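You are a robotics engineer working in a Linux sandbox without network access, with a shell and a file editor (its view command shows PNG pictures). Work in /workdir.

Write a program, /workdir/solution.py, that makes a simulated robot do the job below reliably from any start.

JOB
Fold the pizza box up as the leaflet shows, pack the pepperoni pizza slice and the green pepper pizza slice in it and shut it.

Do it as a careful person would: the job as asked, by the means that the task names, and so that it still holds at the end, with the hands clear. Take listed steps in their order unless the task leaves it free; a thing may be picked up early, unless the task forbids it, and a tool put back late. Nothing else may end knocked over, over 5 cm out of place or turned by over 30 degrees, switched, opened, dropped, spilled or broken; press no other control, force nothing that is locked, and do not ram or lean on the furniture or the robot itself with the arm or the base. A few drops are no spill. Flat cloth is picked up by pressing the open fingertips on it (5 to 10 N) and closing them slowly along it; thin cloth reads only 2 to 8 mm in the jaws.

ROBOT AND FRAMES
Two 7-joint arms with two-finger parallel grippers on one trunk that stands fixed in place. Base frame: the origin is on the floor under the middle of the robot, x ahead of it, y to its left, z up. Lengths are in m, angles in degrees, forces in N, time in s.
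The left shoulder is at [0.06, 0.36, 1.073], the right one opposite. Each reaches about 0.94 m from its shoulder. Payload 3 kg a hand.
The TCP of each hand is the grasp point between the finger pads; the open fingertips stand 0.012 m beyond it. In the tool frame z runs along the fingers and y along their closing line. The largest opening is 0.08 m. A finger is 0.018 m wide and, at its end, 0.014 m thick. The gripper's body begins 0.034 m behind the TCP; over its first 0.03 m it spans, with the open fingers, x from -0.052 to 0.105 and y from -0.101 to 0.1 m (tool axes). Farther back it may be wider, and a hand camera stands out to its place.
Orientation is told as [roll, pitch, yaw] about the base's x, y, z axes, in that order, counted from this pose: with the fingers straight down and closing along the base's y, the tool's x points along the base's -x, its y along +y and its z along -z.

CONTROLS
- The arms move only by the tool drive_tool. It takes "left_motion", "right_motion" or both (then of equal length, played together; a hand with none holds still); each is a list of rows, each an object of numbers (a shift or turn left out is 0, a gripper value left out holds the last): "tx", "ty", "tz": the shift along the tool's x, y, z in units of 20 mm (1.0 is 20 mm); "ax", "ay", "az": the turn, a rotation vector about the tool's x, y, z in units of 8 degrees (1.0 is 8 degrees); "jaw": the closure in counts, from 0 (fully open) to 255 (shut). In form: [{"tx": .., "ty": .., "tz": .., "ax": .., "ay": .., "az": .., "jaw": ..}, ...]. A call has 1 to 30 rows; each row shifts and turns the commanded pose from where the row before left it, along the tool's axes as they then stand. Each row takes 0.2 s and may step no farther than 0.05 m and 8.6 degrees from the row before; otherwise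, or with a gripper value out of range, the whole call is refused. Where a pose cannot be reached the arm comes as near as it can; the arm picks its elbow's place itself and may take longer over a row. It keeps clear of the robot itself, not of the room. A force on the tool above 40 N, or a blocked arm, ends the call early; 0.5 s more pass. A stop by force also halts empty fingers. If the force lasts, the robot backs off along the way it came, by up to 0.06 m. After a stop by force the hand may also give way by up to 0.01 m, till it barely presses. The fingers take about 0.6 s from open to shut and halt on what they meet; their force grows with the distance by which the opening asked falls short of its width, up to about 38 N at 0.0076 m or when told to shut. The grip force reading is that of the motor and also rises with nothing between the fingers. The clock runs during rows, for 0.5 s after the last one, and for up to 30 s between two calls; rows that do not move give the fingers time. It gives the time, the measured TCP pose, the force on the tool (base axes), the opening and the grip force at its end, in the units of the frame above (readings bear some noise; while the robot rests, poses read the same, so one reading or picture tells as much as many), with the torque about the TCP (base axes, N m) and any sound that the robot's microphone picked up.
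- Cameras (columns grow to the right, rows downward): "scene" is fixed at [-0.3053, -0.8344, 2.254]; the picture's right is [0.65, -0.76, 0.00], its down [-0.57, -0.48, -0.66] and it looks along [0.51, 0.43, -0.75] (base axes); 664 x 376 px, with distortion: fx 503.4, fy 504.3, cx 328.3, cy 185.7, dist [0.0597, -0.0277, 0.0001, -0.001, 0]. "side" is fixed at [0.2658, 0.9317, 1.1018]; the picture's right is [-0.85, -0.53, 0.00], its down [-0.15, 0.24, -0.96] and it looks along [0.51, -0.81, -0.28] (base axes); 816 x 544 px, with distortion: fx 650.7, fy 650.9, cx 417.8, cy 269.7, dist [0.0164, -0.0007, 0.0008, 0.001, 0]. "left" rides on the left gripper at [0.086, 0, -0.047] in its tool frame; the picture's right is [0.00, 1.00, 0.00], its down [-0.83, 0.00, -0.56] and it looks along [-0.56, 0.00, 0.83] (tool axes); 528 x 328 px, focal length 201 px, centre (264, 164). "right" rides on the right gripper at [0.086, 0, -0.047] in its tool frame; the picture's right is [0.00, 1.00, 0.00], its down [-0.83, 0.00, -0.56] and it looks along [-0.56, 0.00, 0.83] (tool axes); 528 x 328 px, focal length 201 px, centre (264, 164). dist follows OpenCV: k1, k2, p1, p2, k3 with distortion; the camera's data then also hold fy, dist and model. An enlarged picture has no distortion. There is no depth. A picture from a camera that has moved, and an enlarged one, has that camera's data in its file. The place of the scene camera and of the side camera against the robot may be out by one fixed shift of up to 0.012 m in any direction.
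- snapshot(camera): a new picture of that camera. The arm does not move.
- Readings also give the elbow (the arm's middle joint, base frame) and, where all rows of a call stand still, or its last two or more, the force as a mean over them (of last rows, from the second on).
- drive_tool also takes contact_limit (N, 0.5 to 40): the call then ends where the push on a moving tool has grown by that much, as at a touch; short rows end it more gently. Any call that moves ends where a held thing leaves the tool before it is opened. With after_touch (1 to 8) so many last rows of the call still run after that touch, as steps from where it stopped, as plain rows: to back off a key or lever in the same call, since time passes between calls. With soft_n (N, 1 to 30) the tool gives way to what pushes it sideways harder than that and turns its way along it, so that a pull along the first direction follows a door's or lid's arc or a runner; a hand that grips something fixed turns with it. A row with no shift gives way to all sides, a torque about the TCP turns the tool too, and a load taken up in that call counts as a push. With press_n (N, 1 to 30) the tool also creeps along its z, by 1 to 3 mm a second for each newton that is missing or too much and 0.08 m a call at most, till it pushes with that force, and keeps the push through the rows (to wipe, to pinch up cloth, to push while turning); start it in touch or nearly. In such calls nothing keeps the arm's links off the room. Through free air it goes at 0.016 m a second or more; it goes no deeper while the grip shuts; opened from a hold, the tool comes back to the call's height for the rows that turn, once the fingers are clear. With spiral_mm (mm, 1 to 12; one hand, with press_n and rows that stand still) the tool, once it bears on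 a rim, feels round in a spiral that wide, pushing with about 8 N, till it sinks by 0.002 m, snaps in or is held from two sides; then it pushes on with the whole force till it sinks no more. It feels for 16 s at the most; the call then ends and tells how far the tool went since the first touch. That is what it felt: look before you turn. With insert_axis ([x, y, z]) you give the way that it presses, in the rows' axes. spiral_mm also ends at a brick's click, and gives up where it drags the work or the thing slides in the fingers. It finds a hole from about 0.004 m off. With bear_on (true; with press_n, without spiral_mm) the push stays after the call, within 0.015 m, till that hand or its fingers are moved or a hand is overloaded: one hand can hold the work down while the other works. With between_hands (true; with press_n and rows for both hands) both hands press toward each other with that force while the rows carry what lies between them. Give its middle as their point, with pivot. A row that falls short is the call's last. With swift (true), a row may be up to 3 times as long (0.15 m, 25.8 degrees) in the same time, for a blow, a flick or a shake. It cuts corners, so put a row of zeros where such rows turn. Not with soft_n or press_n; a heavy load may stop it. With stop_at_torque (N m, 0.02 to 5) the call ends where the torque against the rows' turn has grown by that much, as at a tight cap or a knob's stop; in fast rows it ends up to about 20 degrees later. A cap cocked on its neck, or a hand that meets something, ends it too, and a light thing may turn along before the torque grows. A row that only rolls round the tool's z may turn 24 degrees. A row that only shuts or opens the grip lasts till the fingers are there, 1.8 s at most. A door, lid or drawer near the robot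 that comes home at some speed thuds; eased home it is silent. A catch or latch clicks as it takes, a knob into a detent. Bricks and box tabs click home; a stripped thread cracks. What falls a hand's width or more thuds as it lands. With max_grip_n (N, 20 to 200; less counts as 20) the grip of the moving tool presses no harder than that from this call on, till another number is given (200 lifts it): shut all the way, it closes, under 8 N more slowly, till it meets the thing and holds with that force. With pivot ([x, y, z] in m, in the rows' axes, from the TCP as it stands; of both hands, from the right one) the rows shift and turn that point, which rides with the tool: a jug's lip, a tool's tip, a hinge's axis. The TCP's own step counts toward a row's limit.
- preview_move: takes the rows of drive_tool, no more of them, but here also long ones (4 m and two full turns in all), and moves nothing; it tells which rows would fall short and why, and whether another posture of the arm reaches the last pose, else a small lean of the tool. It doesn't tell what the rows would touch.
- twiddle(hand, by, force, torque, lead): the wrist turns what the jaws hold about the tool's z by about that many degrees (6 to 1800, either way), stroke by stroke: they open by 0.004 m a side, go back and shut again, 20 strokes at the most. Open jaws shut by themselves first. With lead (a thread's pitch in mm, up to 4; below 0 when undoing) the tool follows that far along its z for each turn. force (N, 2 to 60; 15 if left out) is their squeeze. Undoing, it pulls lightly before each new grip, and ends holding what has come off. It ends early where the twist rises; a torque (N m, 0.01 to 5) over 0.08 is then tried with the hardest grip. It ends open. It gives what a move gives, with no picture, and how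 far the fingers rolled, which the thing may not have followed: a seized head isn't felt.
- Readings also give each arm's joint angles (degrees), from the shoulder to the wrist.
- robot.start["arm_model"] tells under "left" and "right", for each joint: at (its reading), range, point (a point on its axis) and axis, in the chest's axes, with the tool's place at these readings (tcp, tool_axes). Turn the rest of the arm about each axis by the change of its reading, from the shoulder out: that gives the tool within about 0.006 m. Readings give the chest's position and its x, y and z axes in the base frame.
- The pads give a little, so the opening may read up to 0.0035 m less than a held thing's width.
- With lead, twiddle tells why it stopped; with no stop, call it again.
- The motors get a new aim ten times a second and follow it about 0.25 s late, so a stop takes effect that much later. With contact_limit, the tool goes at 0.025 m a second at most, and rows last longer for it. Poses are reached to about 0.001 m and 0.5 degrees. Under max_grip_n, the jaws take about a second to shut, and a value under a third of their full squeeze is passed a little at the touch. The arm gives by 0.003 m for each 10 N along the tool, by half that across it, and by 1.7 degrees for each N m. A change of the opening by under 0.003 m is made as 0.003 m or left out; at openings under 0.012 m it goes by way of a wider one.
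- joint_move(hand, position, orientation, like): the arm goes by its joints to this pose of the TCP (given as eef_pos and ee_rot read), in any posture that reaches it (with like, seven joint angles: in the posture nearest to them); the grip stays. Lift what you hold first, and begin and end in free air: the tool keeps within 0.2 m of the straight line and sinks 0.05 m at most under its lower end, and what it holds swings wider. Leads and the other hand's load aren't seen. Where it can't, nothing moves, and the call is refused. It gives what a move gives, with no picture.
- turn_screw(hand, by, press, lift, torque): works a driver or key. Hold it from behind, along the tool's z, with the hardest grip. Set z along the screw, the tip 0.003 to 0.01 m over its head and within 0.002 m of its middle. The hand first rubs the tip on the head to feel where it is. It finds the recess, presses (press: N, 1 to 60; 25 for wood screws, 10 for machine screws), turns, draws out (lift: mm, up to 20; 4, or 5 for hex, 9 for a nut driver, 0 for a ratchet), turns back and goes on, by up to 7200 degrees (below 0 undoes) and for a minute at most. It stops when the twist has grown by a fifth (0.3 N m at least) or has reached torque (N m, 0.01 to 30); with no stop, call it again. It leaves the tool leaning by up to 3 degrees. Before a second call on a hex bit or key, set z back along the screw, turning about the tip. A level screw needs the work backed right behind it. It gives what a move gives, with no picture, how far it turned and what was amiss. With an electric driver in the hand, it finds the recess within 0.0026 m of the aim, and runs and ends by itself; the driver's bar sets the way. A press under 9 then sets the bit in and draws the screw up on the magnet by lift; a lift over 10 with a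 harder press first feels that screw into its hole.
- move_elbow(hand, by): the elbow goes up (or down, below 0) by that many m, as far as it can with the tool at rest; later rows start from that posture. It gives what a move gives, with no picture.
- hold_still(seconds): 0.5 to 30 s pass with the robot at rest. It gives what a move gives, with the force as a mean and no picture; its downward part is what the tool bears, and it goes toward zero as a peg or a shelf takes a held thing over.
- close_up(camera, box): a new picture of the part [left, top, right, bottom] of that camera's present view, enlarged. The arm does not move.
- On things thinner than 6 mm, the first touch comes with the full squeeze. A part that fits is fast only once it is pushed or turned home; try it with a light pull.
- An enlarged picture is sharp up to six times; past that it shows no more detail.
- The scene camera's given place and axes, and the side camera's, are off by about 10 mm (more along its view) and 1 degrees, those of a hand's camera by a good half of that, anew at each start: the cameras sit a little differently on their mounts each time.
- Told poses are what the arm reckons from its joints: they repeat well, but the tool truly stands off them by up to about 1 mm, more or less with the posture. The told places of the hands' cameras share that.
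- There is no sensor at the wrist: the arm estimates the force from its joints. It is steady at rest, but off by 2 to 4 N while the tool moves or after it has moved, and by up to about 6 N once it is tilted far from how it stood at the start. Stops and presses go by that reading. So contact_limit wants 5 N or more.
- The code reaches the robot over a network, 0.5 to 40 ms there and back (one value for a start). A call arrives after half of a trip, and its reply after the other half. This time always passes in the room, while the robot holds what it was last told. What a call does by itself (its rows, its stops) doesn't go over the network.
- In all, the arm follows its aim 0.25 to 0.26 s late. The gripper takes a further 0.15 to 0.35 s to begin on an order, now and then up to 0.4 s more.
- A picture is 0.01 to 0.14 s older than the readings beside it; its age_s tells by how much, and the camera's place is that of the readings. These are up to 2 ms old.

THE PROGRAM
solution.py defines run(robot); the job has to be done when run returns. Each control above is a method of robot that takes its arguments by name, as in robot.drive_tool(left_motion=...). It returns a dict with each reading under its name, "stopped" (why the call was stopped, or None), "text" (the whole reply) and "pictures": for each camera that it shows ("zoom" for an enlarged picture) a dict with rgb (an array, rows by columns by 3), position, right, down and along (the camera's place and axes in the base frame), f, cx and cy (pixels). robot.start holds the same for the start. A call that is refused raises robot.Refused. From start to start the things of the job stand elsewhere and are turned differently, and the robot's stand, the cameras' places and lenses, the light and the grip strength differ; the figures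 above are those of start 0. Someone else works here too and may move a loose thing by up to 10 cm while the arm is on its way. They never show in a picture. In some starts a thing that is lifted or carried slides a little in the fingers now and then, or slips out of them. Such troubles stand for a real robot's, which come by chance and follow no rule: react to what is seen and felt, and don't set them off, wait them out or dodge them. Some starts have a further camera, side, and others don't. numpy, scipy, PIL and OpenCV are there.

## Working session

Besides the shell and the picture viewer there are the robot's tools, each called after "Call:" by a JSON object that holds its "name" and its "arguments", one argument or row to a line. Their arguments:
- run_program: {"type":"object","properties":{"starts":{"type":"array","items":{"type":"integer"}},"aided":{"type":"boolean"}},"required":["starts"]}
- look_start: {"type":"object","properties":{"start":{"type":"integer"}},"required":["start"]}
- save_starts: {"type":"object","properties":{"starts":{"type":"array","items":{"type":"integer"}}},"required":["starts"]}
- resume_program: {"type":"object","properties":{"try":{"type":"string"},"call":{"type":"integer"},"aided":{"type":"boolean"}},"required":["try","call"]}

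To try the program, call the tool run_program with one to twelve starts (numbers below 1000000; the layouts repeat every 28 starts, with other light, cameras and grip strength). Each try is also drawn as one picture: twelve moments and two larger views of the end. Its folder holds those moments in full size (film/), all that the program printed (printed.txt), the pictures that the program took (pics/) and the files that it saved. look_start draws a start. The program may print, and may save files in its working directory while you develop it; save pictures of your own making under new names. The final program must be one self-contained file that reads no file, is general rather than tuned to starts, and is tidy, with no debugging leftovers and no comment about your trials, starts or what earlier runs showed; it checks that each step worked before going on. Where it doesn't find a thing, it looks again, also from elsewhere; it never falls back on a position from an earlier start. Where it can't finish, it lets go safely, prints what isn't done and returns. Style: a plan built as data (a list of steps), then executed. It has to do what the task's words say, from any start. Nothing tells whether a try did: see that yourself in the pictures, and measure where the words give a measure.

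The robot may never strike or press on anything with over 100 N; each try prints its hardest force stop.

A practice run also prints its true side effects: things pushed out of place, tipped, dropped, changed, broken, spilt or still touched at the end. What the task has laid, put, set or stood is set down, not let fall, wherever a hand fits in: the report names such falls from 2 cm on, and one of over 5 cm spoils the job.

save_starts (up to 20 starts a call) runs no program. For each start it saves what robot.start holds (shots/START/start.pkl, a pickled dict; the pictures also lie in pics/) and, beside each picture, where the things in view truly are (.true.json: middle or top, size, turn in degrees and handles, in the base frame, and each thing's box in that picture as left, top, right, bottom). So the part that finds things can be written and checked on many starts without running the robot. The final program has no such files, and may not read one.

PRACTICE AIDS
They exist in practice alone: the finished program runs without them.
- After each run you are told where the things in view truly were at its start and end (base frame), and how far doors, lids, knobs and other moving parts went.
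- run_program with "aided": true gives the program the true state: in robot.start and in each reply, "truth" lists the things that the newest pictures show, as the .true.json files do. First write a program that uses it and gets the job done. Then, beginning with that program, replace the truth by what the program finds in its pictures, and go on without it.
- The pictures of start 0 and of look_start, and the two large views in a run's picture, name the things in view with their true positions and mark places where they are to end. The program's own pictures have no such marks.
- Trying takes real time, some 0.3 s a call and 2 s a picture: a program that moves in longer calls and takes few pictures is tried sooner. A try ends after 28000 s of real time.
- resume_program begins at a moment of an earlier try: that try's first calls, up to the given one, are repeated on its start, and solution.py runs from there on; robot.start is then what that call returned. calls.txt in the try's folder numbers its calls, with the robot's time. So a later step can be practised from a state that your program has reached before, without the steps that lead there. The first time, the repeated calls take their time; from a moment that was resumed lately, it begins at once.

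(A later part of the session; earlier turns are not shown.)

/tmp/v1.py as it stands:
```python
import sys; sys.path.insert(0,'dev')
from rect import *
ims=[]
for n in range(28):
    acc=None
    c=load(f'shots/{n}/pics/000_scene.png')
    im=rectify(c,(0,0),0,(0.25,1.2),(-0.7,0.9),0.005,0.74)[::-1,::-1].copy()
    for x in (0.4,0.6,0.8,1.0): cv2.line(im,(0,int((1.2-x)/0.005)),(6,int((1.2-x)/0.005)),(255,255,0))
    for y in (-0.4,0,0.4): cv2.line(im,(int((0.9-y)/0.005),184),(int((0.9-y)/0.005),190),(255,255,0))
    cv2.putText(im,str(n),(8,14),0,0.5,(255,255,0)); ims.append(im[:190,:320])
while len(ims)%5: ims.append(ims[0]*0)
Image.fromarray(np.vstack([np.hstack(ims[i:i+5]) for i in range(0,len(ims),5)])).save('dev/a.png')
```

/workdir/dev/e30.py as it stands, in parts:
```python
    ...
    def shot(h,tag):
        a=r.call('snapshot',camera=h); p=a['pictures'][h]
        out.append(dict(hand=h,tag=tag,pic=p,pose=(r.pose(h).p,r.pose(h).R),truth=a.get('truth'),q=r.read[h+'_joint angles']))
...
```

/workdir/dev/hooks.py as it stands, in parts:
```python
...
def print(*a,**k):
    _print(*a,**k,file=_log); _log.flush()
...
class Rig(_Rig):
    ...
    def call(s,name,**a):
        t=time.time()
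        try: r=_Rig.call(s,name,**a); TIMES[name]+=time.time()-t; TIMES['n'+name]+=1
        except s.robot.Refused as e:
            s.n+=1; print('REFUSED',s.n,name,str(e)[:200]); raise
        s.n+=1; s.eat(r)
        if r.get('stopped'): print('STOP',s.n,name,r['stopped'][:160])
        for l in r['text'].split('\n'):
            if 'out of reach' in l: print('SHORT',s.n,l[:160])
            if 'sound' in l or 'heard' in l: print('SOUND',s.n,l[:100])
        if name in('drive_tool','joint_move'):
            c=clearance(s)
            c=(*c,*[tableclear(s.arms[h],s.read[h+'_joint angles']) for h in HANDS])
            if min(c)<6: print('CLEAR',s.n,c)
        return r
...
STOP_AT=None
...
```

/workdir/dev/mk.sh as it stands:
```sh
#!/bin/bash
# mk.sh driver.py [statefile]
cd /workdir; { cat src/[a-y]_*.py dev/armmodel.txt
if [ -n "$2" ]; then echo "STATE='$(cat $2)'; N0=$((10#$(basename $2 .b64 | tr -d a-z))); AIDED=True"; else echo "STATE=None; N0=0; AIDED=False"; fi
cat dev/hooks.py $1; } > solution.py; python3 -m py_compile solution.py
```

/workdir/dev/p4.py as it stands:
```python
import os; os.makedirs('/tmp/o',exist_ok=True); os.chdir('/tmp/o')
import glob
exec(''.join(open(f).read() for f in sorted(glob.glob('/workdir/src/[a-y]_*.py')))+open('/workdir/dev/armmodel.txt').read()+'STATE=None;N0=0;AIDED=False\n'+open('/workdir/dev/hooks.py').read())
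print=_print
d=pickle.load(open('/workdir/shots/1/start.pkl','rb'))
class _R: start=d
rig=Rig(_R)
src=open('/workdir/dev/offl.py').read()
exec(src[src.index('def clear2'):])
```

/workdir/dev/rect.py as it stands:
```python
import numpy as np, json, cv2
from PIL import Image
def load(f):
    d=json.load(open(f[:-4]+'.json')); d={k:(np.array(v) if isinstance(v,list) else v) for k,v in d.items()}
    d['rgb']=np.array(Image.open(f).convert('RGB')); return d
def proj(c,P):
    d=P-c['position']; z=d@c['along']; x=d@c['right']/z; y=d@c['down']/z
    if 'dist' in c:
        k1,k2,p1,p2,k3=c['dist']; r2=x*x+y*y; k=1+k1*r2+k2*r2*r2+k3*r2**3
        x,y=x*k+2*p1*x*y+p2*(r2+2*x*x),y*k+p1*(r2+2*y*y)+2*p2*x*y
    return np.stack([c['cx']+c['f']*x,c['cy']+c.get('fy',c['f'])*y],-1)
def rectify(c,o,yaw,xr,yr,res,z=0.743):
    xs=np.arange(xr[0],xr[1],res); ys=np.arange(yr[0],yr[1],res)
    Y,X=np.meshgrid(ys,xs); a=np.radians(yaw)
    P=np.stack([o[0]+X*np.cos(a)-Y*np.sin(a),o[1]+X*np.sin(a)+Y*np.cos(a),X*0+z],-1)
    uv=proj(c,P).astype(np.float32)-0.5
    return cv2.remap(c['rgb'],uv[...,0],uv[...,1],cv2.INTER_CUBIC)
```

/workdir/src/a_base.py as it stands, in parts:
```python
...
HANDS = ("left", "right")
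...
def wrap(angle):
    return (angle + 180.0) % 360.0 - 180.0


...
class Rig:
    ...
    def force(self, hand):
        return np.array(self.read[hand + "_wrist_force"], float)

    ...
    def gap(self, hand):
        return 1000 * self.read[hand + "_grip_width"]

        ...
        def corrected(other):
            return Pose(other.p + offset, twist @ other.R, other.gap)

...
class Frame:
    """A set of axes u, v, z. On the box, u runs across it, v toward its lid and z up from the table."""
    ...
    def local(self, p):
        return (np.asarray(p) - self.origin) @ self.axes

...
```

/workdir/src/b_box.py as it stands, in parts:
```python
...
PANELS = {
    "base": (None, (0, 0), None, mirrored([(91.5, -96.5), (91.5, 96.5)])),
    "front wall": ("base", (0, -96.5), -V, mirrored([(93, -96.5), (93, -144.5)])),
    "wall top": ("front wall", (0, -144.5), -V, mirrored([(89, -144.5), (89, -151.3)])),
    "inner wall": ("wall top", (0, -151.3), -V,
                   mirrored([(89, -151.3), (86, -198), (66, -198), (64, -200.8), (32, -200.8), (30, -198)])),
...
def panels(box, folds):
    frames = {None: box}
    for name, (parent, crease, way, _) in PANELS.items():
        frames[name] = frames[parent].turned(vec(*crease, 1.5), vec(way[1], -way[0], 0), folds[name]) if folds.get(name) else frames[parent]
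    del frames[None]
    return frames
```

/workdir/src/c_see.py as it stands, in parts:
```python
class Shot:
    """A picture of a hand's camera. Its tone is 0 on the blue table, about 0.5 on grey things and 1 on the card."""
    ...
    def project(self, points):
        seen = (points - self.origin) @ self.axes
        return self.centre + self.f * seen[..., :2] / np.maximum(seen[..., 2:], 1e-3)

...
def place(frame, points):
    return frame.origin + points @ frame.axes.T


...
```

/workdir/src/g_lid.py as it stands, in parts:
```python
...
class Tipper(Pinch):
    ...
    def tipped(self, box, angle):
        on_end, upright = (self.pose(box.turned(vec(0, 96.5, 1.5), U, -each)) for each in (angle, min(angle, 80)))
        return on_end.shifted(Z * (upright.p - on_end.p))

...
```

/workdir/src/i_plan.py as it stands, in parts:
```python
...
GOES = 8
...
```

View /workdir/runs/080_start3/film.png

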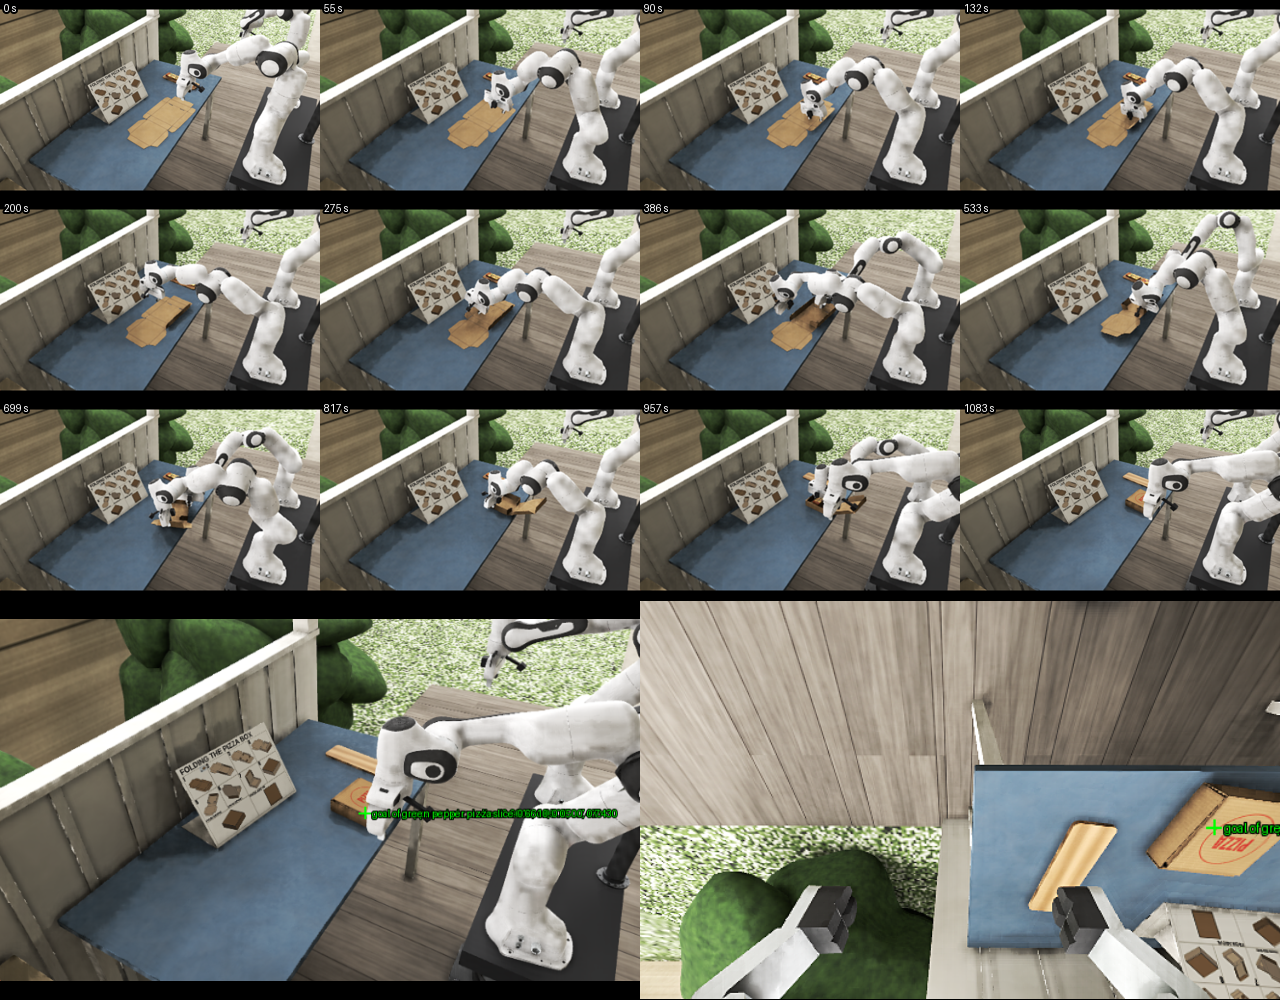

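```bash
cd /workdir && sed -i 's/for each in (angle, min(angle, 80)))/for each in (angle, min(angle, 92)))/' src/g_lid.py; sed -n 19,42p runs/080_start3/calls.txt | cut -c1-200; grep -n "SLICE" runs/080_start11/log.txt | head; grep -nE "LOOK|STATE" runs/080_start1/log.txt | sed -n 14,34p | cut -c1-220
```

```text
19 51.0 s snapshot
20 55.3 s joint_move
21 55.4 s snapshot
22 57.2 s drive_tool
23 59.4 s drive_tool
24 60.5 s drive_tool
25 61.4 s drive_tool
26 63.0 s drive_tool
27 65.7 s drive_tool
28 66.5 s drive_tool
29 68.4 s drive_tool
30 69.5 s drive_tool
31 70.7 s drive_tool
32 71.8 s drive_tool
33 73.0 s drive_tool
34 74.1 s drive_tool
35 75.3 s drive_tool
36 76.4 s drive_tool
37 77.6 s drive_tool
38 85.1 s hold_still
39 86.7 s drive_tool
40 88.0 s drive_tool
41 88.8 s drive_tool
42 90.3 s drive_tool
80:SLICE green pepper [ 759.9 -227.2  766. ] 147.0 0.74 err [-3.4 -2.   5.   1. ]
81:SLICE green pepper [ 769.7 -209.5  766. ] -34.50000000000001 0.70 err [ -1.6 -22.1   5.  179.5]
86:SLICE green pepper [ 759.9 -227.2  766. ] 147.0 0.72 err [-3.4 -2.   5.   1. ]
87:SLICE green pepper [ 769.7 -209.5  766. ] -34.50000000000001 0.71 err [ -1.6 -22.1   5.  179.5]
92:SLICE green pepper [ 759.9 -227.2  766. ] 147.0 0.72 err [-3.4 -2.   5.   1. ]
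93:SLICE green pepper [ 769.7 -209.5  766. ] -34.50000000000001 0.71 err [ -1.6 -22.1   5.  179.5]
98:SLICE green pepper [ 759.9 -227.2  766. ] 147.0 0.73 err [-3.4 -2.   5.   1. ]
99:SLICE green pepper [ 769.7 -209.5  766. ] -34.50000000000001 0.71 err [ -1.6 -22.1   5.  179.5]
24:STATE 174 gauge the right camera
25:LOOK 176 l [525. 143.  -3.] moved 5.0 err [-0.9  0.7 -0.2] [84  3] Lbear=-4 Lfear=-4 Lside=77 Rside=79 | Lbear=-5 Lfear=-5 Lside=77 Rside=81
27:STATE 185 fold in the back ears
29:LOOK 188 r [523. 142.  -3.] moved 1.7 err [-2.1 -0.1 -0.1] [80  0] Lbear=-4 Lfear=-4 Lside=77 Rfear=-2 Rside=82 | Lbear=-5 Lfear=-5 Lside=77 Rside=81
30:LOOK 199 r [569. 140.  -3.] moved 0.9 err [-1.1 -0.8  0.1] [107   6] Lbear=-5 Lfear=-4 Lside=77 Rside=82 | Lbear=-5 Lfear=-5 Lside=77 Rside=81
31:LOOK 202 r [568. 141.  -3.] moved 2.3 err [-2.3  0.8  0. ] [85  0] Lbear=-4 Lfear=-4 Lside=77 Rside=82 | Lbear=-5 Lfear=-5 Lside=77 Rside=81
32:LOOK 209 l [571. 142.  -3.] moved 3.9 err [ 0.8  1.4 -0.3] [178   0] Lbear=-6 Lfear=-5 Lside=77 Rside=82 | Lbear=-5 Lfear=-5 Lside=77 Rside=81
33:LOOK 216 l [571. 142.  -2.] moved 1.7 err [0.6 1.9 0.3] [159   0] Lbear=86 Lfear=-4 Lside=77 Rside=82 | Lbear=84 Lfear=-5 Lside=80 Rside=81
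35:LOOK 227 l [572. 140.  -3.] moved 2.6 err [ 1.6 -0.1 -0. ] [122   1] Lbear=86 Lfear=-5 Lside=77 Rbear=86 Rside=80 | Lbear=84 Lfear=-5 Lside=80 Rbear=84 Rside=80
36:STATE 227 fold in the front ears
37:LOOK 230 l [571. 141.  -3.] moved 1.2 err [ 0.6 -0.1  0.1] [131   0] Lbear=86 Lfear=-4 Lside=77 Rbear=86 Rside=80 | Lbear=84 Lfear=-5 Lside=80 Rbear=84 Rside=80
38:LOOK 237 r [570. 141.  -3.] moved 2.4 err [-1.1  0.6 -0.2] [142   0] Lbear=86 Lfear=-4 Lside=77 Rbear=86 Rside=80 | Lbear=84 Lfear=-5 Lside=80 Rbear=84 Rside=80
39:LOOK 244 r [569. 142.  -3.] moved 1.5 err [-1.8  1.1  0.2] [125   0] Lbear=86 Lfear=86 Lside=77 Rbear=86 Rside=80 | Lbear=84 Lside=80 Rbear=84 Rside=80
41:LOOK 255 r [569. 142.  -3.] moved 0.6 err [-1.5  1.4 -0. ] [161   0] Lbear=86 Lfear=86 Lside=77 Rbear=86 Rfear=86 Rside=80 | Lbear=84 Lfear=87 Lside=80 Rbear=84 Rfear=85 Rside=79
42:STATE 255 roll the front wall over the ears and lock it
43:LOOK 259 l [573. 139.  -3.] moved 5.4 err [ 2.7 -1.5  0.2] [88  2] Lbear=86 Lfear=86 Lside=77 Rbear=86 Rfear=86 Rside=80 | Lbear=84 Lfear=87 Lside=80 Rbear=84 Rfear=85 Rside=79
45:STATE 302 roll the front wall over the ears and lock it
46:LOOK 304 l [573. 142.  -3.] moved 2.8 err [0.8 0.3 0.1] [180  21] fwall=60 Lbear=86 Lfear=86 Lside=77 Rbear=86 Rfear=86 Rside=80 | fwall=52 innerwall=71 Lbear=84 Lfear=87 Lside=85 Rbear=84 Rfear=85 Rside=83 walltop=39
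47:STATE 304 roll the front wall over the ears and lock it
50:STATE 314 roll the front wall over the ears and lock it
51:LOOK 316 l [574. 142.  -3.] moved 0.8 err [ 1.2  0.6 -0. ] [182  22] fwall=60 Lbear=86 Lfear=86 Lside=77 Rbear=86 Rfear=86 Rside=80 | fwall=52 innerwall=71 Lbear=84 Lfear=87 Lside=85 Rbear=84 Rfear=85 Rside=83 walltop
```

```bash
cd /workdir && for s in 0 4 11 16; do echo "-- $s"; awk '$1<=100 && ($4=="hold_still"||$4=="snapshot"){printf "%s:%s ",$1,substr($4,1,4)}' runs/080_start$s/calls.txt; echo; grep -E "^(STOP|LOOK|STATE)" runs/080_start$s/log.txt | head -12 | cut -c1-130; done
```

```text
-- 0
3:snap 4:snap 7:snap 8:snap 11:snap 13:snap 15:snap 17:snap 19:snap 21:snap 38:hold 43:snap 62:hold 67:snap 84:hold 94:snap 96:snap 
STATE 8 gauge the left camera
STATE 19 fold up one side
LOOK 21 l [ 714.  283. -180.] moved 0.6 err [-0.4  0.9  0. ] [140   1]  | 
LOOK 43 l [722. 282. 179.] moved 6.8 err [ 0.2  1.3 -0. ] [135   1] Rside=13 | Rside=14
LOOK 67 l [735. 281. 178.] moved 15.6 err [ 0.1  1.1 -0. ] [129   1] Rside=37 | Rside=35
STOP 85 drive_tool stopped in row 3 (left hand): the force on the tool passed its limit at 40 N (the readings are from after the s
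STATE 92 fold up one side
LOOK 94 l [771. 274. 173.] moved 46.4 err [0.5 1.2 0.2] [261   0] Rside=71 | Rbear=-5 Rfear=-5 Rside=84
STATE 94 fold up one side
LOOK 96 l [783. 272. 171.] moved 16.5 err [-11.9   2.1  -1.8] [90  8] Rside=71 | Rbear=-5 Rfear=-5 Rside=84
STATE 109 fold up one side
LOOK 111 l [772. 274. 173.] moved 14.8 err [-0.4  0.8 -0. ] [317   2] Rbear=-4 Rfear=-3 Rside=73 | Rbear=-5 Rfear=-5 Rside=84
-- 4
3:snap 4:snap 7:snap 8:snap 12:snap 14:snap 16:snap 18:snap 20:snap 22:snap 39:hold 44:snap 59:snap 61:snap 76:snap 78:snap 97:hold 
STATE 8 gauge the left camera
STATE 20 fold up one side
LOOK 22 l [680. 255.  29.] moved 1.4 err [0.1 1.9 0.3] [113   0]  | 
LOOK 44 l [683. 256.  29.] moved 0.7 err [ 0.2  1.4 -0.1] [115   1] Lside=8 | Lside=8
STOP 51 drive_tool stopped in row 3 (left hand): the force on the tool passed its limit at 40 N (the readings are from after the s
STATE 57 fold up one side
LOOK 59 l [684. 257.  30.] moved 1.9 err [0.4 0.7 0.2] [219   0] Lside=8 | Lside=9
STATE 59 fold up one side
LOOK 61 l [684. 258.  30.] moved 1.4 err [0.3 1.9 0.1] [116   0] Lside=8 | Lside=9
STOP 68 drive_tool stopped in row 2 (left hand): the force on the tool passed its limit at 40 N (the readings are from after the s
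STATE 74 fold up one side
LOOK 76 l [687. 259.  30.] moved 3.8 err [0.3 1.6 0.1] [222   0] Lside=8 | Lside=9
-- 11
3:snap 4:snap 7:snap 8:snap 12:snap 14:snap 16:snap 18:snap 20:snap 22:snap 39:hold 44:snap 63:hold 73:snap 75:snap 92:hold 97:snap 100:snap 
STATE 8 gauge the left camera
STATE 20 fold up one side
LOOK 22 l [692. 393.   8.] moved 0.4 err [-0.4 -0.  -0. ] [111   0]  | 
LOOK 44 l [699. 394.   8.] moved 3.8 err [-0.3 -0.1 -0.1] [116   0] Lside=15 | Lside=14
STOP 65 drive_tool stopped in row 4 (left hand): the force on the tool passed its limit at 40 N (the readings are from after the s
STATE 71 fold up one side
LOOK 73 l [706. 395.   8.] moved 7.1 err [0.2 0.5 0. ] [199   0] Lside=36 | Lside=35
STATE 73 fold up one side
LOOK 75 l [706. 394.   8.] moved 0.8 err [ 0.3 -0.1  0.1] [118   0] Lside=36 | Lside=35
LOOK 97 l [713. 395.   8.] moved 7.1 err [-1.1  0.3  0. ] [157   0] Lbear=-5 Lside=84 | Lbear=-6 Lfear=-6 Lside=85
STATE 97 fold up the other side
LOOK 100 l [714. 395.   8.] moved 1.7 err [ 0.1 -0.5  0.2] [106   9] Lbear=-6 Lside=84 | Lbear=-6 Lfear=-6 Lside=85
-- 16
3:snap 4:snap 7:snap 8:snap 12:snap 14:snap 16:snap 18:snap 20:snap 22:snap 39:hold 44:snap 59:snap 61:snap 80:hold 85:snap 
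STATE 8 gauge the left camera
STATE 20 fold up one side
LOOK 22 l [569. 302.  -8.] moved 0.8 err [-1.6  0.8  0.3] [114   0]  | 
LOOK 44 l [576. 302.  -7.] moved 4.7 err [-2.1  0.6  0.3] [118   0] Lside=15 | Lside=14
STOP 51 drive_tool stopped in row 3 (left hand): the force on the tool passed its limit at 40 N (the readings are from after the s
STATE 57 fold up one side
LOOK 59 l [577. 302.  -7.] moved 1.7 err [-0.9  0.7  0.3] [192   0] Lside=15 | Lside=15
STATE 59 fold up one side
LOOK 61 l [577. 303.  -8.] moved 0.8 err [-1.5  1.1  0.2] [115   1] Lside=15 | Lside=15
LOOK 85 l [593. 301.  -7.] moved 17.3 err [-1.9  1.1  0.5] [111   0] Lside=39 | Lside=36
STOP 94 drive_tool stopped in row 6 (left hand): the force on the tool passed its limit at 40 N (the readings are from after the s
STATE 100 fold up one side
```

```bash
cd /workdir && cat > dev/e41.py <<'E'
VERBOSE=1; STOP_AT='other side'; GOES=2
E
python3 - <<'E'
s=open('dev/hooks.py').read()
s=s.replace("if r.get('stopped'): print('STOP',s.n,name,r['stopped'][:160])","if r.get('stopped'): print('STOP',s.n,name,r['stopped'][:60],[(s.force(h).round(),round(s.gap(h),1)) for h in HANDS if h+' hand' in r['stopped']])")
open('dev/hooks.py','w').write(s)
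E
dev/mk.sh dev/e41.py
```

```text
(no output)
```

Call:
{"name": "run_program", "arguments": {
  "starts": [0,3,4,16],
  "aided": true
}}

```text
start 0: the program ran to its end; ended at 106 s after 53 calls; force stops 1, the hardest at 40 N; side effects: none; picture: runs/081_start0/film.png
truly, at the start (base frame, m): pizza box middle [0.713, 0.284, 0.741], turned -180.0 degrees; pepperoni pizza slice middle [0.77, -0.177, 0.761], turned 80.0 degrees; pizza box inside top [0.713, 0.283, 0.743], turned -180.0 degrees; green pepper pizza slice middle [0.614, -0.141, 0.761], turned 75.0 degrees; pizza box right side middle [0.597, 0.284, 0.741], turned to 0.0 degrees (shut 90.0, open 0.0); pizza box right front ear middle [0.597, 0.407, 0.741], turned to -0.0 degrees (shut 90.0, open 0.0); pizza box right back ear middle [0.598, 0.164, 0.741], turned to 0.0 degrees (shut 90.0, open 0.0); pizza box front wall middle [0.713, 0.405, 0.741], turned to -0.0 degrees (shut 90.0, open 0.0); pizza box wall top middle [0.713, 0.433, 0.741], turned to -0.0 degrees (shut 90.0, open 0.0); pizza box back wall middle [0.713, 0.164, 0.741], turned to -0.0 degrees (shut 90.0, open 0.0); pizza box inner wall middle [0.713, 0.46, 0.741], turned to 0.0 degrees (shut 90.0, open 0.0); pizza box left side middle [0.829, 0.285, 0.741], turned to 0.0 degrees (shut 90.0, open 0.0); pizza box left front ear middle [0.828, 0.407, 0.741], turned to -0.0 degrees (shut 90.0, open 0.0); pizza box right lid wing middle [0.608, 0.045, 0.741], turned to 0.0 degrees (shut 90.0, open 0.0); pizza box left back ear middle [0.829, 0.165, 0.741], turned to 0.0 degrees (shut 90.0, open 0.0); pizza box lid middle [0.714, 0.048, 0.741], turned to 0.0 degrees (shut 90.0, open 0.0)
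truly, at the end (base frame, m): pizza box middle [0.722, 0.283, 0.742], turned 179.0 degrees; pepperoni pizza slice middle [0.77, -0.177, 0.761], turned 80.0 degrees; pizza box inside top [0.722, 0.281, 0.743], turned 179.0 degrees; green pepper pizza slice middle [0.614, -0.141, 0.761], turned 75.0 degrees; pizza box right front ear middle [0.609, 0.407, 0.747], turned to 0.0 degrees (shut 90.0, open 0.0)
truly, parts that move: pizza box right side turns from 90 (shut) to 0 (open) degrees: 0 at the start, 0 to 31.4 on the way, 13.8 at the end; pizza box right front ear turns from 90 (shut) to 0 (open) degrees: -0 at the start, -0 to -0 on the way, 0 at the end; pizza box right back ear turns from 90 (shut) to 0 (open) degrees: 0 at the start, 0 to 0 on the way, 0 at the end; pizza box front wall turns from 90 (shut) to 0 (open) degrees: -0 at the start, -0 to -0 on the way, 0 at the end; pizza box wall top turns from 90 (shut) to 0 (open) degrees: -0 at the start, -0 to -0 on the way, -0 at the end; pizza box back wall turns from 90 (shut) to 0 (open) degrees: -0 at the start, -0 to 0.1 on the way, -0 at the end; pizza box inner wall turns from 90 (shut) to 0 (open) degrees: 0 at the start, 0 to 0 on the way, -0 at the end; pizza box left side turns from 90 (shut) to 0 (open) degrees: 0 at the start, 0 to 0 on the way, 0 at the end

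start 3: the program ran to its end; ended at 178 s after 89 calls; force stops 0; side effects: none; picture: runs/081_start3/film.png
truly, at the start (base frame, m): pizza box middle [0.7, 0.198, 0.741], turned -8.0 degrees; pepperoni pizza slice middle [0.737, -0.217, 0.761], turned -95.0 degrees; pizza box inside top [0.7, 0.2, 0.743], turned -8.0 degrees; green pepper pizza slice middle [0.896, -0.24, 0.761], turned -100.0 degrees; pizza box left side middle [0.585, 0.214, 0.741], turned to 0.0 degrees (shut 90.0, open 0.0); pizza box left back ear middle [0.602, 0.333, 0.741], turned to 0.0 degrees (shut 90.0, open 0.0); pizza box back wall middle [0.716, 0.318, 0.741], turned to -0.0 degrees (shut 90.0, open 0.0); pizza box left front ear middle [0.569, 0.092, 0.741], turned to -0.0 degrees (shut 90.0, open 0.0); pizza box left lid wing middle [0.627, 0.45, 0.741], turned to 0.0 degrees (shut 90.0, open 0.0); pizza box front wall middle [0.684, 0.079, 0.741], turned to -0.0 degrees (shut 90.0, open 0.0); pizza box lid middle [0.732, 0.432, 0.741], turned to 0.0 degrees (shut 90.0, open 0.0); pizza box wall top middle [0.68, 0.051, 0.741], turned to -0.0 degrees (shut 90.0, open 0.0); pizza box inner wall middle [0.676, 0.025, 0.741], turned to 0.0 degrees (shut 90.0, open 0.0); pizza box right side middle [0.815, 0.183, 0.741], turned to 0.0 degrees (shut 90.0, open 0.0); pizza box right back ear middle [0.83, 0.302, 0.741], turned to 0.0 degrees (shut 90.0, open 0.0); pizza box right lid wing middle [0.837, 0.421, 0.741], turned to 0.0 degrees (shut 90.0, open 0.0)
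truly, at the end (base frame, m): pizza box middle [0.742, 0.192, 0.742], turned -8.0 degrees; pepperoni pizza slice middle [0.737, -0.217, 0.761], turned -95.0 degrees; pizza box inside top [0.742, 0.194, 0.743], turned -8.0 degrees; green pepper pizza slice middle [0.896, -0.24, 0.761], turned -100.0 degrees; pizza box left side middle [0.648, 0.205, 0.765], turned to 82.8 degrees (shut 90.0, open 0.0); pizza box left back ear middle [0.664, 0.324, 0.765], turned to 0.1 degrees (shut 90.0, open 0.0); pizza box back wall middle [0.758, 0.312, 0.742], turned to -0.0 degrees (shut 90.0, open 0.0); pizza box left front ear middle [0.632, 0.083, 0.765], turned to 0.0 degrees (shut 90.0, open 0.0); pizza box left lid wing middle [0.669, 0.444, 0.742], turned to 0.0 degrees (shut 90.0, open 0.0); pizza box front wall middle [0.726, 0.072, 0.742], turned to 0.2 degrees (shut 90.0, open 0.0); pizza box lid middle [0.774, 0.426, 0.741], turned to 0.0 degrees (shut 90.0, open 0.0); pizza box wall top middle [0.722, 0.045, 0.742], turned to -0.0 degrees (shut 90.0, open 0.0); pizza box right side middle [0.857, 0.177, 0.742], turned to 0.1 degrees (shut 90.0, open 0.0); pizza box right back ear middle [0.873, 0.296, 0.742], turned to 0.2 degrees (shut 90.0, open 0.0); pizza box inner wall middle [0.719, 0.019, 0.742], turned to -0.0 degrees (shut 90.0, open 0.0); pizza box right front ear middle [0.84, 0.055, 0.742], turned to 0.3 degrees (shut 90.0, open 0.0)
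truly, parts that move: pizza box left side turns from 90 (shut) to 0 (open) degrees: 0 at the start, 0 to 141.5 on the way, 82.8 at the end; pizza box left back ear turns from 90 (shut) to 0 (open) degrees: 0 at the start, -14.6 to 0.1 on the way, 0.1 at the end; pizza box back wall turns from 90 (shut) to 0 (open) degrees: -0 at the start, -0 to 0.2 on the way, -0 at the end; pizza box left front ear turns from 90 (shut) to 0 (open) degrees: -0 at the start, -14.6 to -0 on the way, 0 at the end; pizza box left lid wing turns from 90 (shut) to 0 (open) degrees: 0 at the start, 0 to 0 on the way, 0 at the end; pizza box front wall turns from 90 (shut) to 0 (open) degrees: -0 at the start, -0 to 0.3 on the way, 0.2 at the end; pizza box lid turns from 90 (shut) to 0 (open) degrees: 0 at the start, -0.2 to 0 on the way, 0 at the end; pizza box wall top turns from 90 (shut) to 0 (open) degrees: -0 at the start, -0 to -0 on the way, -0 at the end

start 4: the program ran to its end; ended at 111 s after 55 calls; force stops 1, the hardest at 40 N; side effects: none; picture: runs/081_start4/film.png
truly, at the start (base frame, m): pizza box middle [0.681, 0.253, 0.741], turned 29.0 degrees; pepperoni pizza slice middle [0.693, -0.055, 0.761], turned -88.0 degrees; pizza box inside top [0.68, 0.255, 0.743], turned 29.0 degrees; green pepper pizza slice middle [0.853, -0.057, 0.761], turned -93.0 degrees; pizza box left back ear middle [0.521, 0.302, 0.741], turned to 0.0 degrees (shut 90.0, open 0.0); pizza box back wall middle [0.622, 0.359, 0.741], turned to -0.0 degrees (shut 90.0, open 0.0); pizza box left side middle [0.58, 0.197, 0.741], turned to 0.0 degrees (shut 90.0, open 0.0); pizza box left lid wing middle [0.471, 0.41, 0.741], turned to 0.0 degrees (shut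 90.0, open 0.0); pizza box lid middle [0.565, 0.459, 0.741], turned to 0.0 degrees (shut 90.0, open 0.0); pizza box right back ear middle [0.723, 0.415, 0.741], turned to 0.0 degrees (shut 90.0, open 0.0); pizza box right lid wing middle [0.656, 0.514, 0.741], turned to 0.0 degrees (shut 90.0, open 0.0); pizza box right side middle [0.782, 0.31, 0.741], turned to 0.0 degrees (shut 90.0, open 0.0); pizza box left front ear middle [0.64, 0.09, 0.741], turned to -0.0 degrees (shut 90.0, open 0.0); serving board middle [0.773, -0.056, 0.746], turned -91.0 degrees; pizza box lid flap middle [0.511, 0.556, 0.741], turned to 0.0 degrees (shut 90.0, open 0.0); pizza box front wall middle [0.74, 0.148, 0.741], turned to -0.0 degrees (shut 90.0, open 0.0)
truly, at the end (base frame, m): pizza box middle [0.686, 0.256, 0.741], turned 29.0 degrees; pepperoni pizza slice middle [0.693, -0.055, 0.761], turned -88.0 degrees; pizza box inside top [0.685, 0.257, 0.743], turned 29.0 degrees; green pepper pizza slice middle [0.853, -0.057, 0.761], turned -93.0 degrees; pizza box left lid wing middle [0.476, 0.413, 0.742], turned to 0.0 degrees (shut 90.0, open 0.0); pizza box lid flap middle [0.515, 0.558, 0.741], turned to -0.0 degrees (shut 90.0, open 0.0); pizza box lid middle [0.57, 0.462, 0.741], turned to -0.0 degrees (shut 90.0, open 0.0); pizza box left back ear middle [0.527, 0.304, 0.747], turned to 0.1 degrees (shut 90.0, open 0.0); pizza box right lid wing middle [0.661, 0.517, 0.741], turned to -0.0 degrees (shut 90.0, open 0.0); pizza box back wall middle [0.627, 0.361, 0.741], turned to 0.0 degrees (shut 90.0, open 0.0)
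truly, parts that move: pizza box left back ear turns from 90 (shut) to 0 (open) degrees: 0 at the start, 0 to 0.1 on the way, 0.1 at the end; pizza box back wall turns from 90 (shut) to 0 (open) degrees: -0 at the start, -0 to 0.2 on the way, 0 at the end; pizza box left side turns from 90 (shut) to 0 (open) degrees: 0 at the start, 0 to 31.6 on the way, 13.9 at the end; pizza box left lid wing turns from 90 (shut) to 0 (open) degrees: 0 at the start, 0 to 0 on the way, 0 at the end; pizza box lid turns from 90 (shut) to 0 (open) degrees: 0 at the start, -0.2 to 0 on the way, -0 at the end; pizza box right back ear turns from 90 (shut) to 0 (open) degrees: 0 at the start, 0 to 0.1 on the way, 0.1 at the end; pizza box right lid wing turns from 90 (shut) to 0 (open) degrees: 0 at the start, 0 to 0 on the way, -0 at the end; pizza box right side turns from 90 (shut) to 0 (open) degrees: 0 at the start, 0 to 0 on the way, 0 at the end

start 16: the program ran to its end; ended at 113 s after 55 calls; force stops 1, the hardest at 40 N; side effects: none; picture: runs/081_start16/film.png
truly, at the start (base frame, m): pizza box middle [0.571, 0.301, 0.741], turned -8.0 degrees; pepperoni pizza slice middle [0.789, -0.085, 0.761], turned 75.0 degrees; pizza box inside top [0.571, 0.303, 0.743], turned -8.0 degrees; green pepper pizza slice middle [0.637, -0.034, 0.761], turned 70.0 degrees; pizza box back wall middle [0.587, 0.421, 0.741], turned to -0.0 degrees (shut 90.0, open 0.0); pizza box left back ear middle [0.473, 0.436, 0.741], turned to 0.0 degrees (shut 90.0, open 0.0); pizza box right back ear middle [0.701, 0.404, 0.741], turned to 0.0 degrees (shut 90.0, open 0.0); pizza box left side middle [0.456, 0.317, 0.741], turned to 0.0 degrees (shut 90.0,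 open 0.0); pizza box lid middle [0.603, 0.535, 0.741], turned to 0.0 degrees (shut 90.0, open 0.0); pizza box right side middle [0.685, 0.285, 0.741], turned to 0.0 degrees (shut 90.0, open 0.0); serving board middle [0.713, -0.06, 0.746], turned 72.0 degrees; pizza box left lid wing middle [0.499, 0.553, 0.741], turned to 0.0 degrees (shut 90.0, open 0.0); pizza box right lid wing middle [0.708, 0.524, 0.741], turned to 0.0 degrees (shut 90.0, open 0.0); pizza box front wall middle [0.554, 0.182, 0.741], turned to -0.0 degrees (shut 90.0, open 0.0); pizza box left front ear middle [0.439, 0.196, 0.741], turned to -0.0 degrees (shut 90.0, open 0.0); pizza box wall top middle [0.55, 0.155, 0.741], turned to -0.0 degrees (shut 90.0, open 0.0)
truly, at the end (base frame, m): pizza box middle [0.58, 0.3, 0.741], turned -8.0 degrees; pepperoni pizza slice middle [0.789, -0.085, 0.761], turned 75.0 degrees; pizza box inside top [0.581, 0.302, 0.743], turned -8.0 degrees; green pepper pizza slice middle [0.637, -0.034, 0.761], turned 70.0 degrees; pizza box left back ear middle [0.483, 0.435, 0.747], turned to 0.1 degrees (shut 90.0, open 0.0); pizza box left lid wing middle [0.507, 0.552, 0.742], turned to 0.0 degrees (shut 90.0, open 0.0); pizza box left side middle [0.466, 0.316, 0.747], turned to 14.3 degrees (shut 90.0, open 0.0); pizza box back wall middle [0.596, 0.42, 0.741], turned to 0.0 degrees (shut 90.0, open 0.0); pizza box lid middle [0.612, 0.535, 0.741], turned to -0.0 degrees (shut 90.0, open 0.0); pizza box lid flap middle [0.627, 0.645, 0.741], turned to -0.0 degrees (shut 90.0, open 0.0)
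truly, parts that move: pizza box back wall turns from 90 (shut) to 0 (open) degrees: -0 at the start, -0 to 0.2 on the way, 0 at the end; pizza box left back ear turns from 90 (shut) to 0 (open) degrees: 0 at the start, 0 to 0.1 on the way, 0.1 at the end; pizza box right back ear turns from 90 (shut) to 0 (open) degrees: 0 at the start, 0 to 0.3 on the way, 0.3 at the end; pizza box left side turns from 90 (shut) to 0 (open) degrees: 0 at the start, 0 to 33.9 on the way, 14.3 at the end; pizza box lid turns from 90 (shut) to 0 (open) degrees: 0 at the start, -0.1 to 0 on the way, -0 at the end; pizza box right side turns from 90 (shut) to 0 (open) degrees: 0 at the start, 0 to 0 on the way, 0 at the end; pizza box left lid wing turns from 90 (shut) to 0 (open) degrees: 0 at the start, 0 to 0 on the way, 0 at the end; pizza box right lid wing turns from 90 (shut) to 0 (open) degrees: 0 at the start, 0 to 0 on the way, -0 at the end
```

```bash
cd /workdir && for s in 3 4 16; do echo "-- $s"; grep -vE "^(STATE|CAL|TIMES|Not|Could|MERIT)" runs/081_start$s/log.txt | cut -c1-130; done; grep -B3 STOP runs/081_start0/log.txt | cut -c1-130
```

```text
-- 3
LOOK 21 l [699. 198.  -8.] moved 0.2 err [-0.5 -0.5  0. ] [133   0]  | 
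  28 pressed l [ 47.9   0.8 -45.8   3.6] e [ 4.5 -0.7 13.1] F [ 2.  1. 24.] w 79.8 0 
  29 -2 80 76 l [ 47.8   0.8 -44.1   3.6] e [ 3.4 -0.6 13. ] F [-0.  1. 25.] w 78.0 7 
  30 0 79 74 l [ 47.7   0.9 -44.1   3.5] e [ 3.  -0.6 11.2] F [-5.  1. 22.] w 77.9 7 
  31 3 79 73 l [ 47.4   4.2 -44.1   2.8] e [ 3.1 -0.5 11.5] F [-4.  1. 24.] w 77.5 10 
  32 6 79 73 l [ 47.1   7.8 -44.    2.4] e [ 2.7 -0.4 11.3] F [-6. -1. 24.] w 77.3 8 
  33 9 78 72 l [ 46.5  11.2 -43.9   2.1] e [ 2.4 -0.4 10.9] F [-5. -1. 22.] w 76.9 13 
  34 11 77 72 l [ 45.5  14.8 -44.    1.6] e [ 2.5 -0.5 11.3] F [-7.  1. 23.] w 76.5 12 
  35 14 76 72 l [ 44.2  18.4 -44.    1.4] e [ 2.3 -0.5 11.4] F [-6.  0. 23.] w 75.9 12 
  36 16 75 71 l [ 42.4  22.3 -44.1   1.1] e [ 2.4 -0.5 11.7] F [-8. -1. 26.] w 75.1 9 
  37 19 74 71 l [ 40.1  26.1 -44.3   0.9] e [ 2.2 -0.6 11.3] F [-8. -0. 26.] w 74.1 6 
  40 11 78 82 l [ 44.5  18.3 -47.7   2.5] e [ 2.3 -0.3  6.2] F [ 1. -0. 10.] w 79.5 0 
LOOK 43 l [706. 197.  -8.] moved 3.3 err [-0.3 -0.3  0.1] [129   0] Lside=14 | Lside=14
  49 pressed l [ 48.4   0.9 -45.3   3.7] e [ 4.1 -0.5 13.2] F [ 1.  0. 24.] w 79.8 0 
  50 -1 78 74 l [ 46.4   1.  -43.8   3.7] e [ 3.2 -0.7 12.6] F [ 0.  1. 23.] w 76.3 6 
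  51 1 78 73 l [ 46.3   2.  -43.8   3.4] e [ 2.9 -0.7 12.2] F [-2.  1. 22.] w 76.1 6 
  52 4 77 72 l [ 45.7   5.  -43.8   2.8] e [ 2.9 -0.7 12.4] F [-5.  1. 24.] w 75.6 7 
  53 6 76 72 l [ 45.1   8.4 -43.7   2.3] e [ 2.4 -0.7 12. ] F [-5.  1. 24.] w 75.0 6 
  54 9 75 71 l [ 43.9  12.1 -43.8   2. ] e [ 2.4 -0.8 12.1] F [-7.  1. 24.] w 74.2 4 
  55 11 74 70 l [ 42.4  15.4 -43.8   1.6] e [ 2.2 -0.7 11.8] F [-8.  0. 23.] w 73.3 8 
  56 14 72 70 l [ 40.9  18.4 -43.8   1.3] e [ 2.  -0.5 11.9] F [-8.  1. 24.] w 72.4 5 
  57 16 71 69 l [ 38.8  21.4 -44.    0.9] e [ 2.  -0.8 11.8] F [-9.  1. 24.] w 71.3 2 
  58 19 69 67 l [ 36.2  24.8 -44.1   1.2] e [ 2.  -0.7 12.3] F [-9.  1. 27.] w 69.7 5 
  59 21 67 65 l [ 33.1  27.9 -44.3   1.4] e [ 1.8 -0.7 11.7] F [-5. -0. 25.] w 67.8 5 
  60 23 65 63 l [ 29.4  31.  -44.2   1.5] e [ 2.2 -0.7 12. ] F [-6.  0. 29.] w 65.3 6 
  61 26 63 61 l [ 25.7  33.8 -44.2   2. ] e [ 1.8 -0.6 11. ] F [-5.  2. 24.] w 62.8 4 
  64 18 70 74 l [ 34.6  28.  -48.9   2.6] e [ 1.7 -0.3  4.8] F [ 2. -0.  9.] w 73.2 0 
LOOK 67 l [719. 195.  -8.] moved 13.9 err [-1.  -0.5 -0.1] [122   0] Lside=39 | Lside=36
  73 pressed l [ 48.1   0.7 -45.6   3.5] e [ 3.8 -0.6 12. ] F [ 1.  0. 22.] w 79.8 0 
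  74 3 68 66 l [ 36.2   3.9 -43.5   3.1] e [ 2.3 -1.  11.2] F [-5.  1. 21.] w 65.7 0 
  75 5 65 64 l [ 33.3   6.9 -43.9   2.3] e [ 2.6 -1.  11.4] F [-3.  1. 21.] w 63.3 0 
  76 12 58 57 l [ 24.   13.4 -43.6   1.7] e [ 3.1 -0.7 11.2] F [-4.  1. 20.] w 54.6 0 
  77 16 51 49 l [ 17.3  16.2 -43.5   0.9] e [ 2.7 -0.8 11.5] F [-5.  2. 22.] w 48.7 0 
  78 19 44 42 l [  9.   17.1 -43.5   0.8] e [ 2.9 -1.  11.4] F [-5.  0. 22.] w 41.0 0 
  79 21 37 35 l [  1.8  16.9 -43.7   1. ] e [ 3.  -0.7 11.9] F [-4.  1. 22.] w 34.2 0 
  80 23 29 28 l [ -4.   15.9 -43.6   0.7] e [ 2.4 -1.1 12.1] F [-8.  0. 24.] w 28.4 1 
  81 25 22 21 l [-11.1  15.4 -43.6   1. ] e [ 2.  -0.9 11.8] F [-6.  1. 26.] w 21.6 2 
  82 26 19 17 l [-13.7  15.7 -44.5   1.3] e [ 1.5 -0.8 11.2] F [-8.  1. 24.] w 20.0 6 
  83 26 19 13 l [-15.9  15.2 -42.4   2.5] e [ 1.4 -0.9 10.7] F [-7.  1. 22.] w 15.4 7 
  84 held l [-16.7  15.3 -43.1   2.6] e [ 2.1 -1.  10.8] F [-5.  1. 21.] w 15.3 6 
  86 19 44 44 l [  6.7  20.4 -47.5   2.4] e [ 2.7 -0.8  4.9] F [4. 1. 8.] w 43.1 0 
LOOK 89 l [741. 192.  -8.] moved 22.6 err [-0.5 -0.1 -0.1] [163   0] Lside=82 | Lside=83
ENOUGH
-- 4
LOOK 22 l [681. 255.  30.] moved 1.6 err [0.8 2.  0.5] [111   0]  | 
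  29 pressed l [ 47.9   1.  -45.7   3.9] e [ 3.2 -2.6 11.5] F [ 2. -2. 25.] w 79.6 0 
  30 -2 80 76 l [ 47.8   1.  -43.4   3.9] e [ 1.8 -2.5 11.2] F [-1. -1. 23.] w 77.2 5 
  31 0 79 74 l [ 47.7   1.2 -43.5   3.8] e [ 1.6 -2.5 10.2] F [-1. -3. 20.] w 77.2 7 
  32 3 79 73 l [ 47.2   5.1 -43.6   3.5] e [ 1.8 -2.8 11.5] F [-3. -2. 24.] w 76.8 10 
  33 6 79 73 l [ 47.1   8.  -43.5   2.6] e [ 1.4 -2.9 10.7] F [-6. -1. 23.] w 76.8 10 
  34 9 78 72 l [ 46.5  11.9 -43.3   2.3] e [ 1.1 -2.9 10.8] F [-5.  0. 22.] w 76.4 9 
  35 11 77 71 l [ 45.2  15.2 -43.5   1.8] e [ 1.4 -3.2 11. ] F [-6.  1. 26.] w 75.7 12 
  36 14 76 71 l [ 44.1  18.9 -43.5   1.7] e [ 0.7 -3.  10.1] F [-6.  0. 22.] w 75.3 10 
  37 16 75 70 l [ 42.5  22.7 -43.4   1.3] e [ 0.6 -3.1 10.6] F [-6. -0. 24.] w 74.5 8 
  38 19 74 69 l [ 40.1  26.4 -43.5   1.2] e [ 0.7 -3.1 10.8] F [-6. -2. 26.] w 73.3 10 
STOP 41 drive_tool stopped in row 2 (left hand): the force on the tool passed i [(array([-2., -1.,  2.]), 75.7)]
LOOK 49 l [686. 257.  30.] moved 2.8 err [0.4 1.4 0.2] [222   0] Lside=13 | Lside=14
-- 16
LOOK 22 l [569. 302.  -8.] moved 0.6 err [-1.6  0.7  0.3] [113   1]  | 
  29 pressed l [ 47.7  -0.1 -46.5   2.7] e [ 3.7  1.2 10.7] F [-0.  0. 28.] w 80.2 0 
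  30 -2 80 76 l [ 47.9  -0.  -42.9   2.7] e [1.1 1.  9.5] F [-4. -0. 26.] w 76.8 3 
  31 0 79 74 l [ 47.6   0.3 -42.8   2.4] e [0.8 0.9 7.7] F [-5.  0. 20.] w 76.4 10 
  32 3 79 73 l [ 47.    3.7 -43.    2. ] e [1.2 1.1 8.5] F [-7.  1. 22.] w 76.0 10 
  33 6 79 73 l [ 46.2   7.3 -43.2   1.2] e [1.5 0.9 8.7] F [-9.  3. 23.] w 75.6 11 
  34 9 78 73 l [ 45.7  10.4 -43.4   1.1] e [1.3 0.9 8.5] F [-6.  3. 20.] w 75.6 10 
  35 11 77 72 l [ 44.6  13.7 -43.3   0.7] e [1.4 1.2 9.3] F [-6.  2. 24.] w 74.9 12 
  36 14 76 72 l [ 43.6  17.3 -43.3   0.4] e [1.1 1.  9.2] F [-8.  2. 25.] w 74.5 10 
  37 16 75 71 l [ 41.6  20.9 -43.5   0. ] e [1.1 0.9 8.8] F [-9.  2. 24.] w 73.7 7 
  38 19 74 69 l [ 39.3  24.8 -43.8   0.2] e [1.3 0.8 9.3] F [-8.  2. 26.] w 72.6 11 
STOP 41 drive_tool stopped in row 4 (left hand): the force on the tool passed i [(array([ 0., -1.,  6.]), 79.4)]
LOOK 49 l [580. 301.  -7.] moved 9.3 err [-0.6  1.   0.3] [196   0] Lside=14 | Lside=14
  35 14 76 71 l [ 43.7  17.3 -42.7   0.3] e [-2.   0.9 10.9] F [ 6. -3. 25.] w 74.1 8 
  36 16 75 70 l [ 41.9  21.3 -42.9   0.3] e [-1.8  0.8 10.8] F [ 6. -2. 24.] w 73.4 12 
  37 19 74 70 l [ 40.2  24.7 -42.7   0.1] e [-1.3  0.6 10.6] F [ 8. -2. 26.] w 72.4 8 
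STOP 39 drive_tool stopped in row 4 (left hand): the force on the tool passed i [(array([0., 2., 8.]), 79.6)]
```

```bash
cd /workdir && cat dev/shots.py | head -40; cat dev/v9.py | head -40
```

```text
import sys,pickle,cv2,numpy as np
ims=[]
for a in sys.argv[1:]:
    r,n=a.split(':'); d=pickle.load(open('/workdir/runs/%s/shot%03d.pkl'%(r,int(n)),'rb')); im=d['pic']['rgb'].copy(); cv2.putText(im,a,(3,12),0,0.45,(255,255,0),1); ims.append(im)
cv2.imwrite('/workdir/dev/a.png',np.vstack([np.hstack((ims+[0*ims[0]])[i:i+2]) for i in range(0,len(ims),2)])[...,::-1])
exec(open('/workdir/dev/v1.py').read())
import glob
def load(run,n):
    d=pickle.load(open(glob.glob(f'/workdir/runs/{run}*/shot{n:03d}.pkl')[0],'rb'))
    d['shot']=Shot(d['hand'],d['pic'],d['tcp']); d['B']=Frame(*d['box']); d['TB']=d['true'] and Frame(*d['true'])
    M={'lid flap':'flap','left lid wing':'left wing','right lid wing':'right wing'}
    d['tf']={M.get(k,k):t['now'] for k,t in d['T'].items() if 'now' in t}
    return d
def err(B,T): return np.r_[T.local(B.origin)[:2],wrap(B.yaw-T.yaw)]
if __name__=='__main__' and len(sys.argv)>2:
    ims=[]
    for n in sys.argv[2:]:
        d=load(sys.argv[1],int(n)); T=d['TB'] or d['B']
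        loose={k:2. for k,a in d['folds'].items() if a}
        for g,f in((d['B'],d['folds']),(T,{**d['folds'],**d['tf']})):
            B,F,_,fits=fit_box([d['shot']],d['mount'],g,f,loose); print(n,err(B,T),sum(fits.values()))
        ims.append(draw(d['shot'].corrected(d['mount']),T,{**d['folds'],**d['tf']},1.5))
    cv2.imwrite('/workdir/dev/a.png',np.vstack([np.hstack((ims+[0*ims[0]])[i:i+2]) for i in range(0,len(ims),2)])[...,::-1])
```

```bash
cd /workdir && cat dev/v1.py | head -20; cat > dev/q1.py <<'E'
exec(open('/workdir/dev/p4.py').read())
import glob
def load(run,n):
    d=pickle.load(open(glob.glob(f'/workdir/runs/{run}*/shot{n:03d}.pkl')[0],'rb'))
    d['shot']=Shot(d['hand'],d['pic'],d['tcp']); d['B']=Frame(*d['box']); d['TB']=d['true'] and Frame(*d['true'])
    M={'lid flap':'flap','left lid wing':'left wing','right lid wing':'right wing'}
    d['tf']={M.get(k,k):t['now'] for k,t in d['T'].items() if 'now' in t}
    return d
def err(B,T): return np.r_[T.local(B.origin)[:2],wrap(B.yaw-T.yaw)]
def draw(shot,box,folds,k=2,col=(255,0,255)):
    im=cv2.resize(shot.rgb.astype(np.uint8),None,fx=k,fy=k,interpolation=cv2.INTER_CUBIC)
    for name,fr in panels(box,folds).items():
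        for z in (0,3):
            p=(shot.project(place(fr,np.array([(u,v,z) for u,v in PANELS[name][3]],float)))+0.5)*k-0.5
            cv2.polylines(im,[np.int32(np.clip(p,-3000,3000)*16)],True,col if z else (0,255,0),1,cv2.LINE_AA,4)
    return im
def show(ims,n=2): cv2.imwrite('/workdir/dev/a.png',np.vstack([np.hstack((ims+[0*ims[0]]*n)[i:i+n]) for i in range(0,len(ims),n)])[...,::-1])
E
cat > /tmp/t.py <<'E'
exec(open('/workdir/dev/q1.py').read())
ims=[]
for r,n in (('080_start0',94),('080_start0',96),('080_start1_',0),('080_start1/',89)):
    if not n: continue
    d=load(r.rstrip('/') if r[-1]!='/' else '080_start1',n) if r[-1]!='/' else None
    if d is None:
        d=pickle.load(open('/workdir/runs/080_start1/shot089.pkl','rb')); d['shot']=Shot(d['hand'],d['pic'],d['tcp']); d['TB']=Frame(*d['true']); d['tf']={k:t['now'] for k,t in d['T'].items() if 'now' in t}
    print({k:round(v) for k,v in d['tf'].items() if abs(v)>1})
    ims.append(draw(d['shot'].corrected(d['mount']),d['TB'],d['tf'],1.7))
show(ims)
E
python3 /tmp/t.py
```

```text
VERBOSE=1
{'right side': 84, 'right front ear': -5, 'right back ear': -5}
{'right side': 84, 'right front ear': -5, 'right back ear': -5}
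{'left back ear': -5, 'left side': 84, 'left front ear': -5}
```

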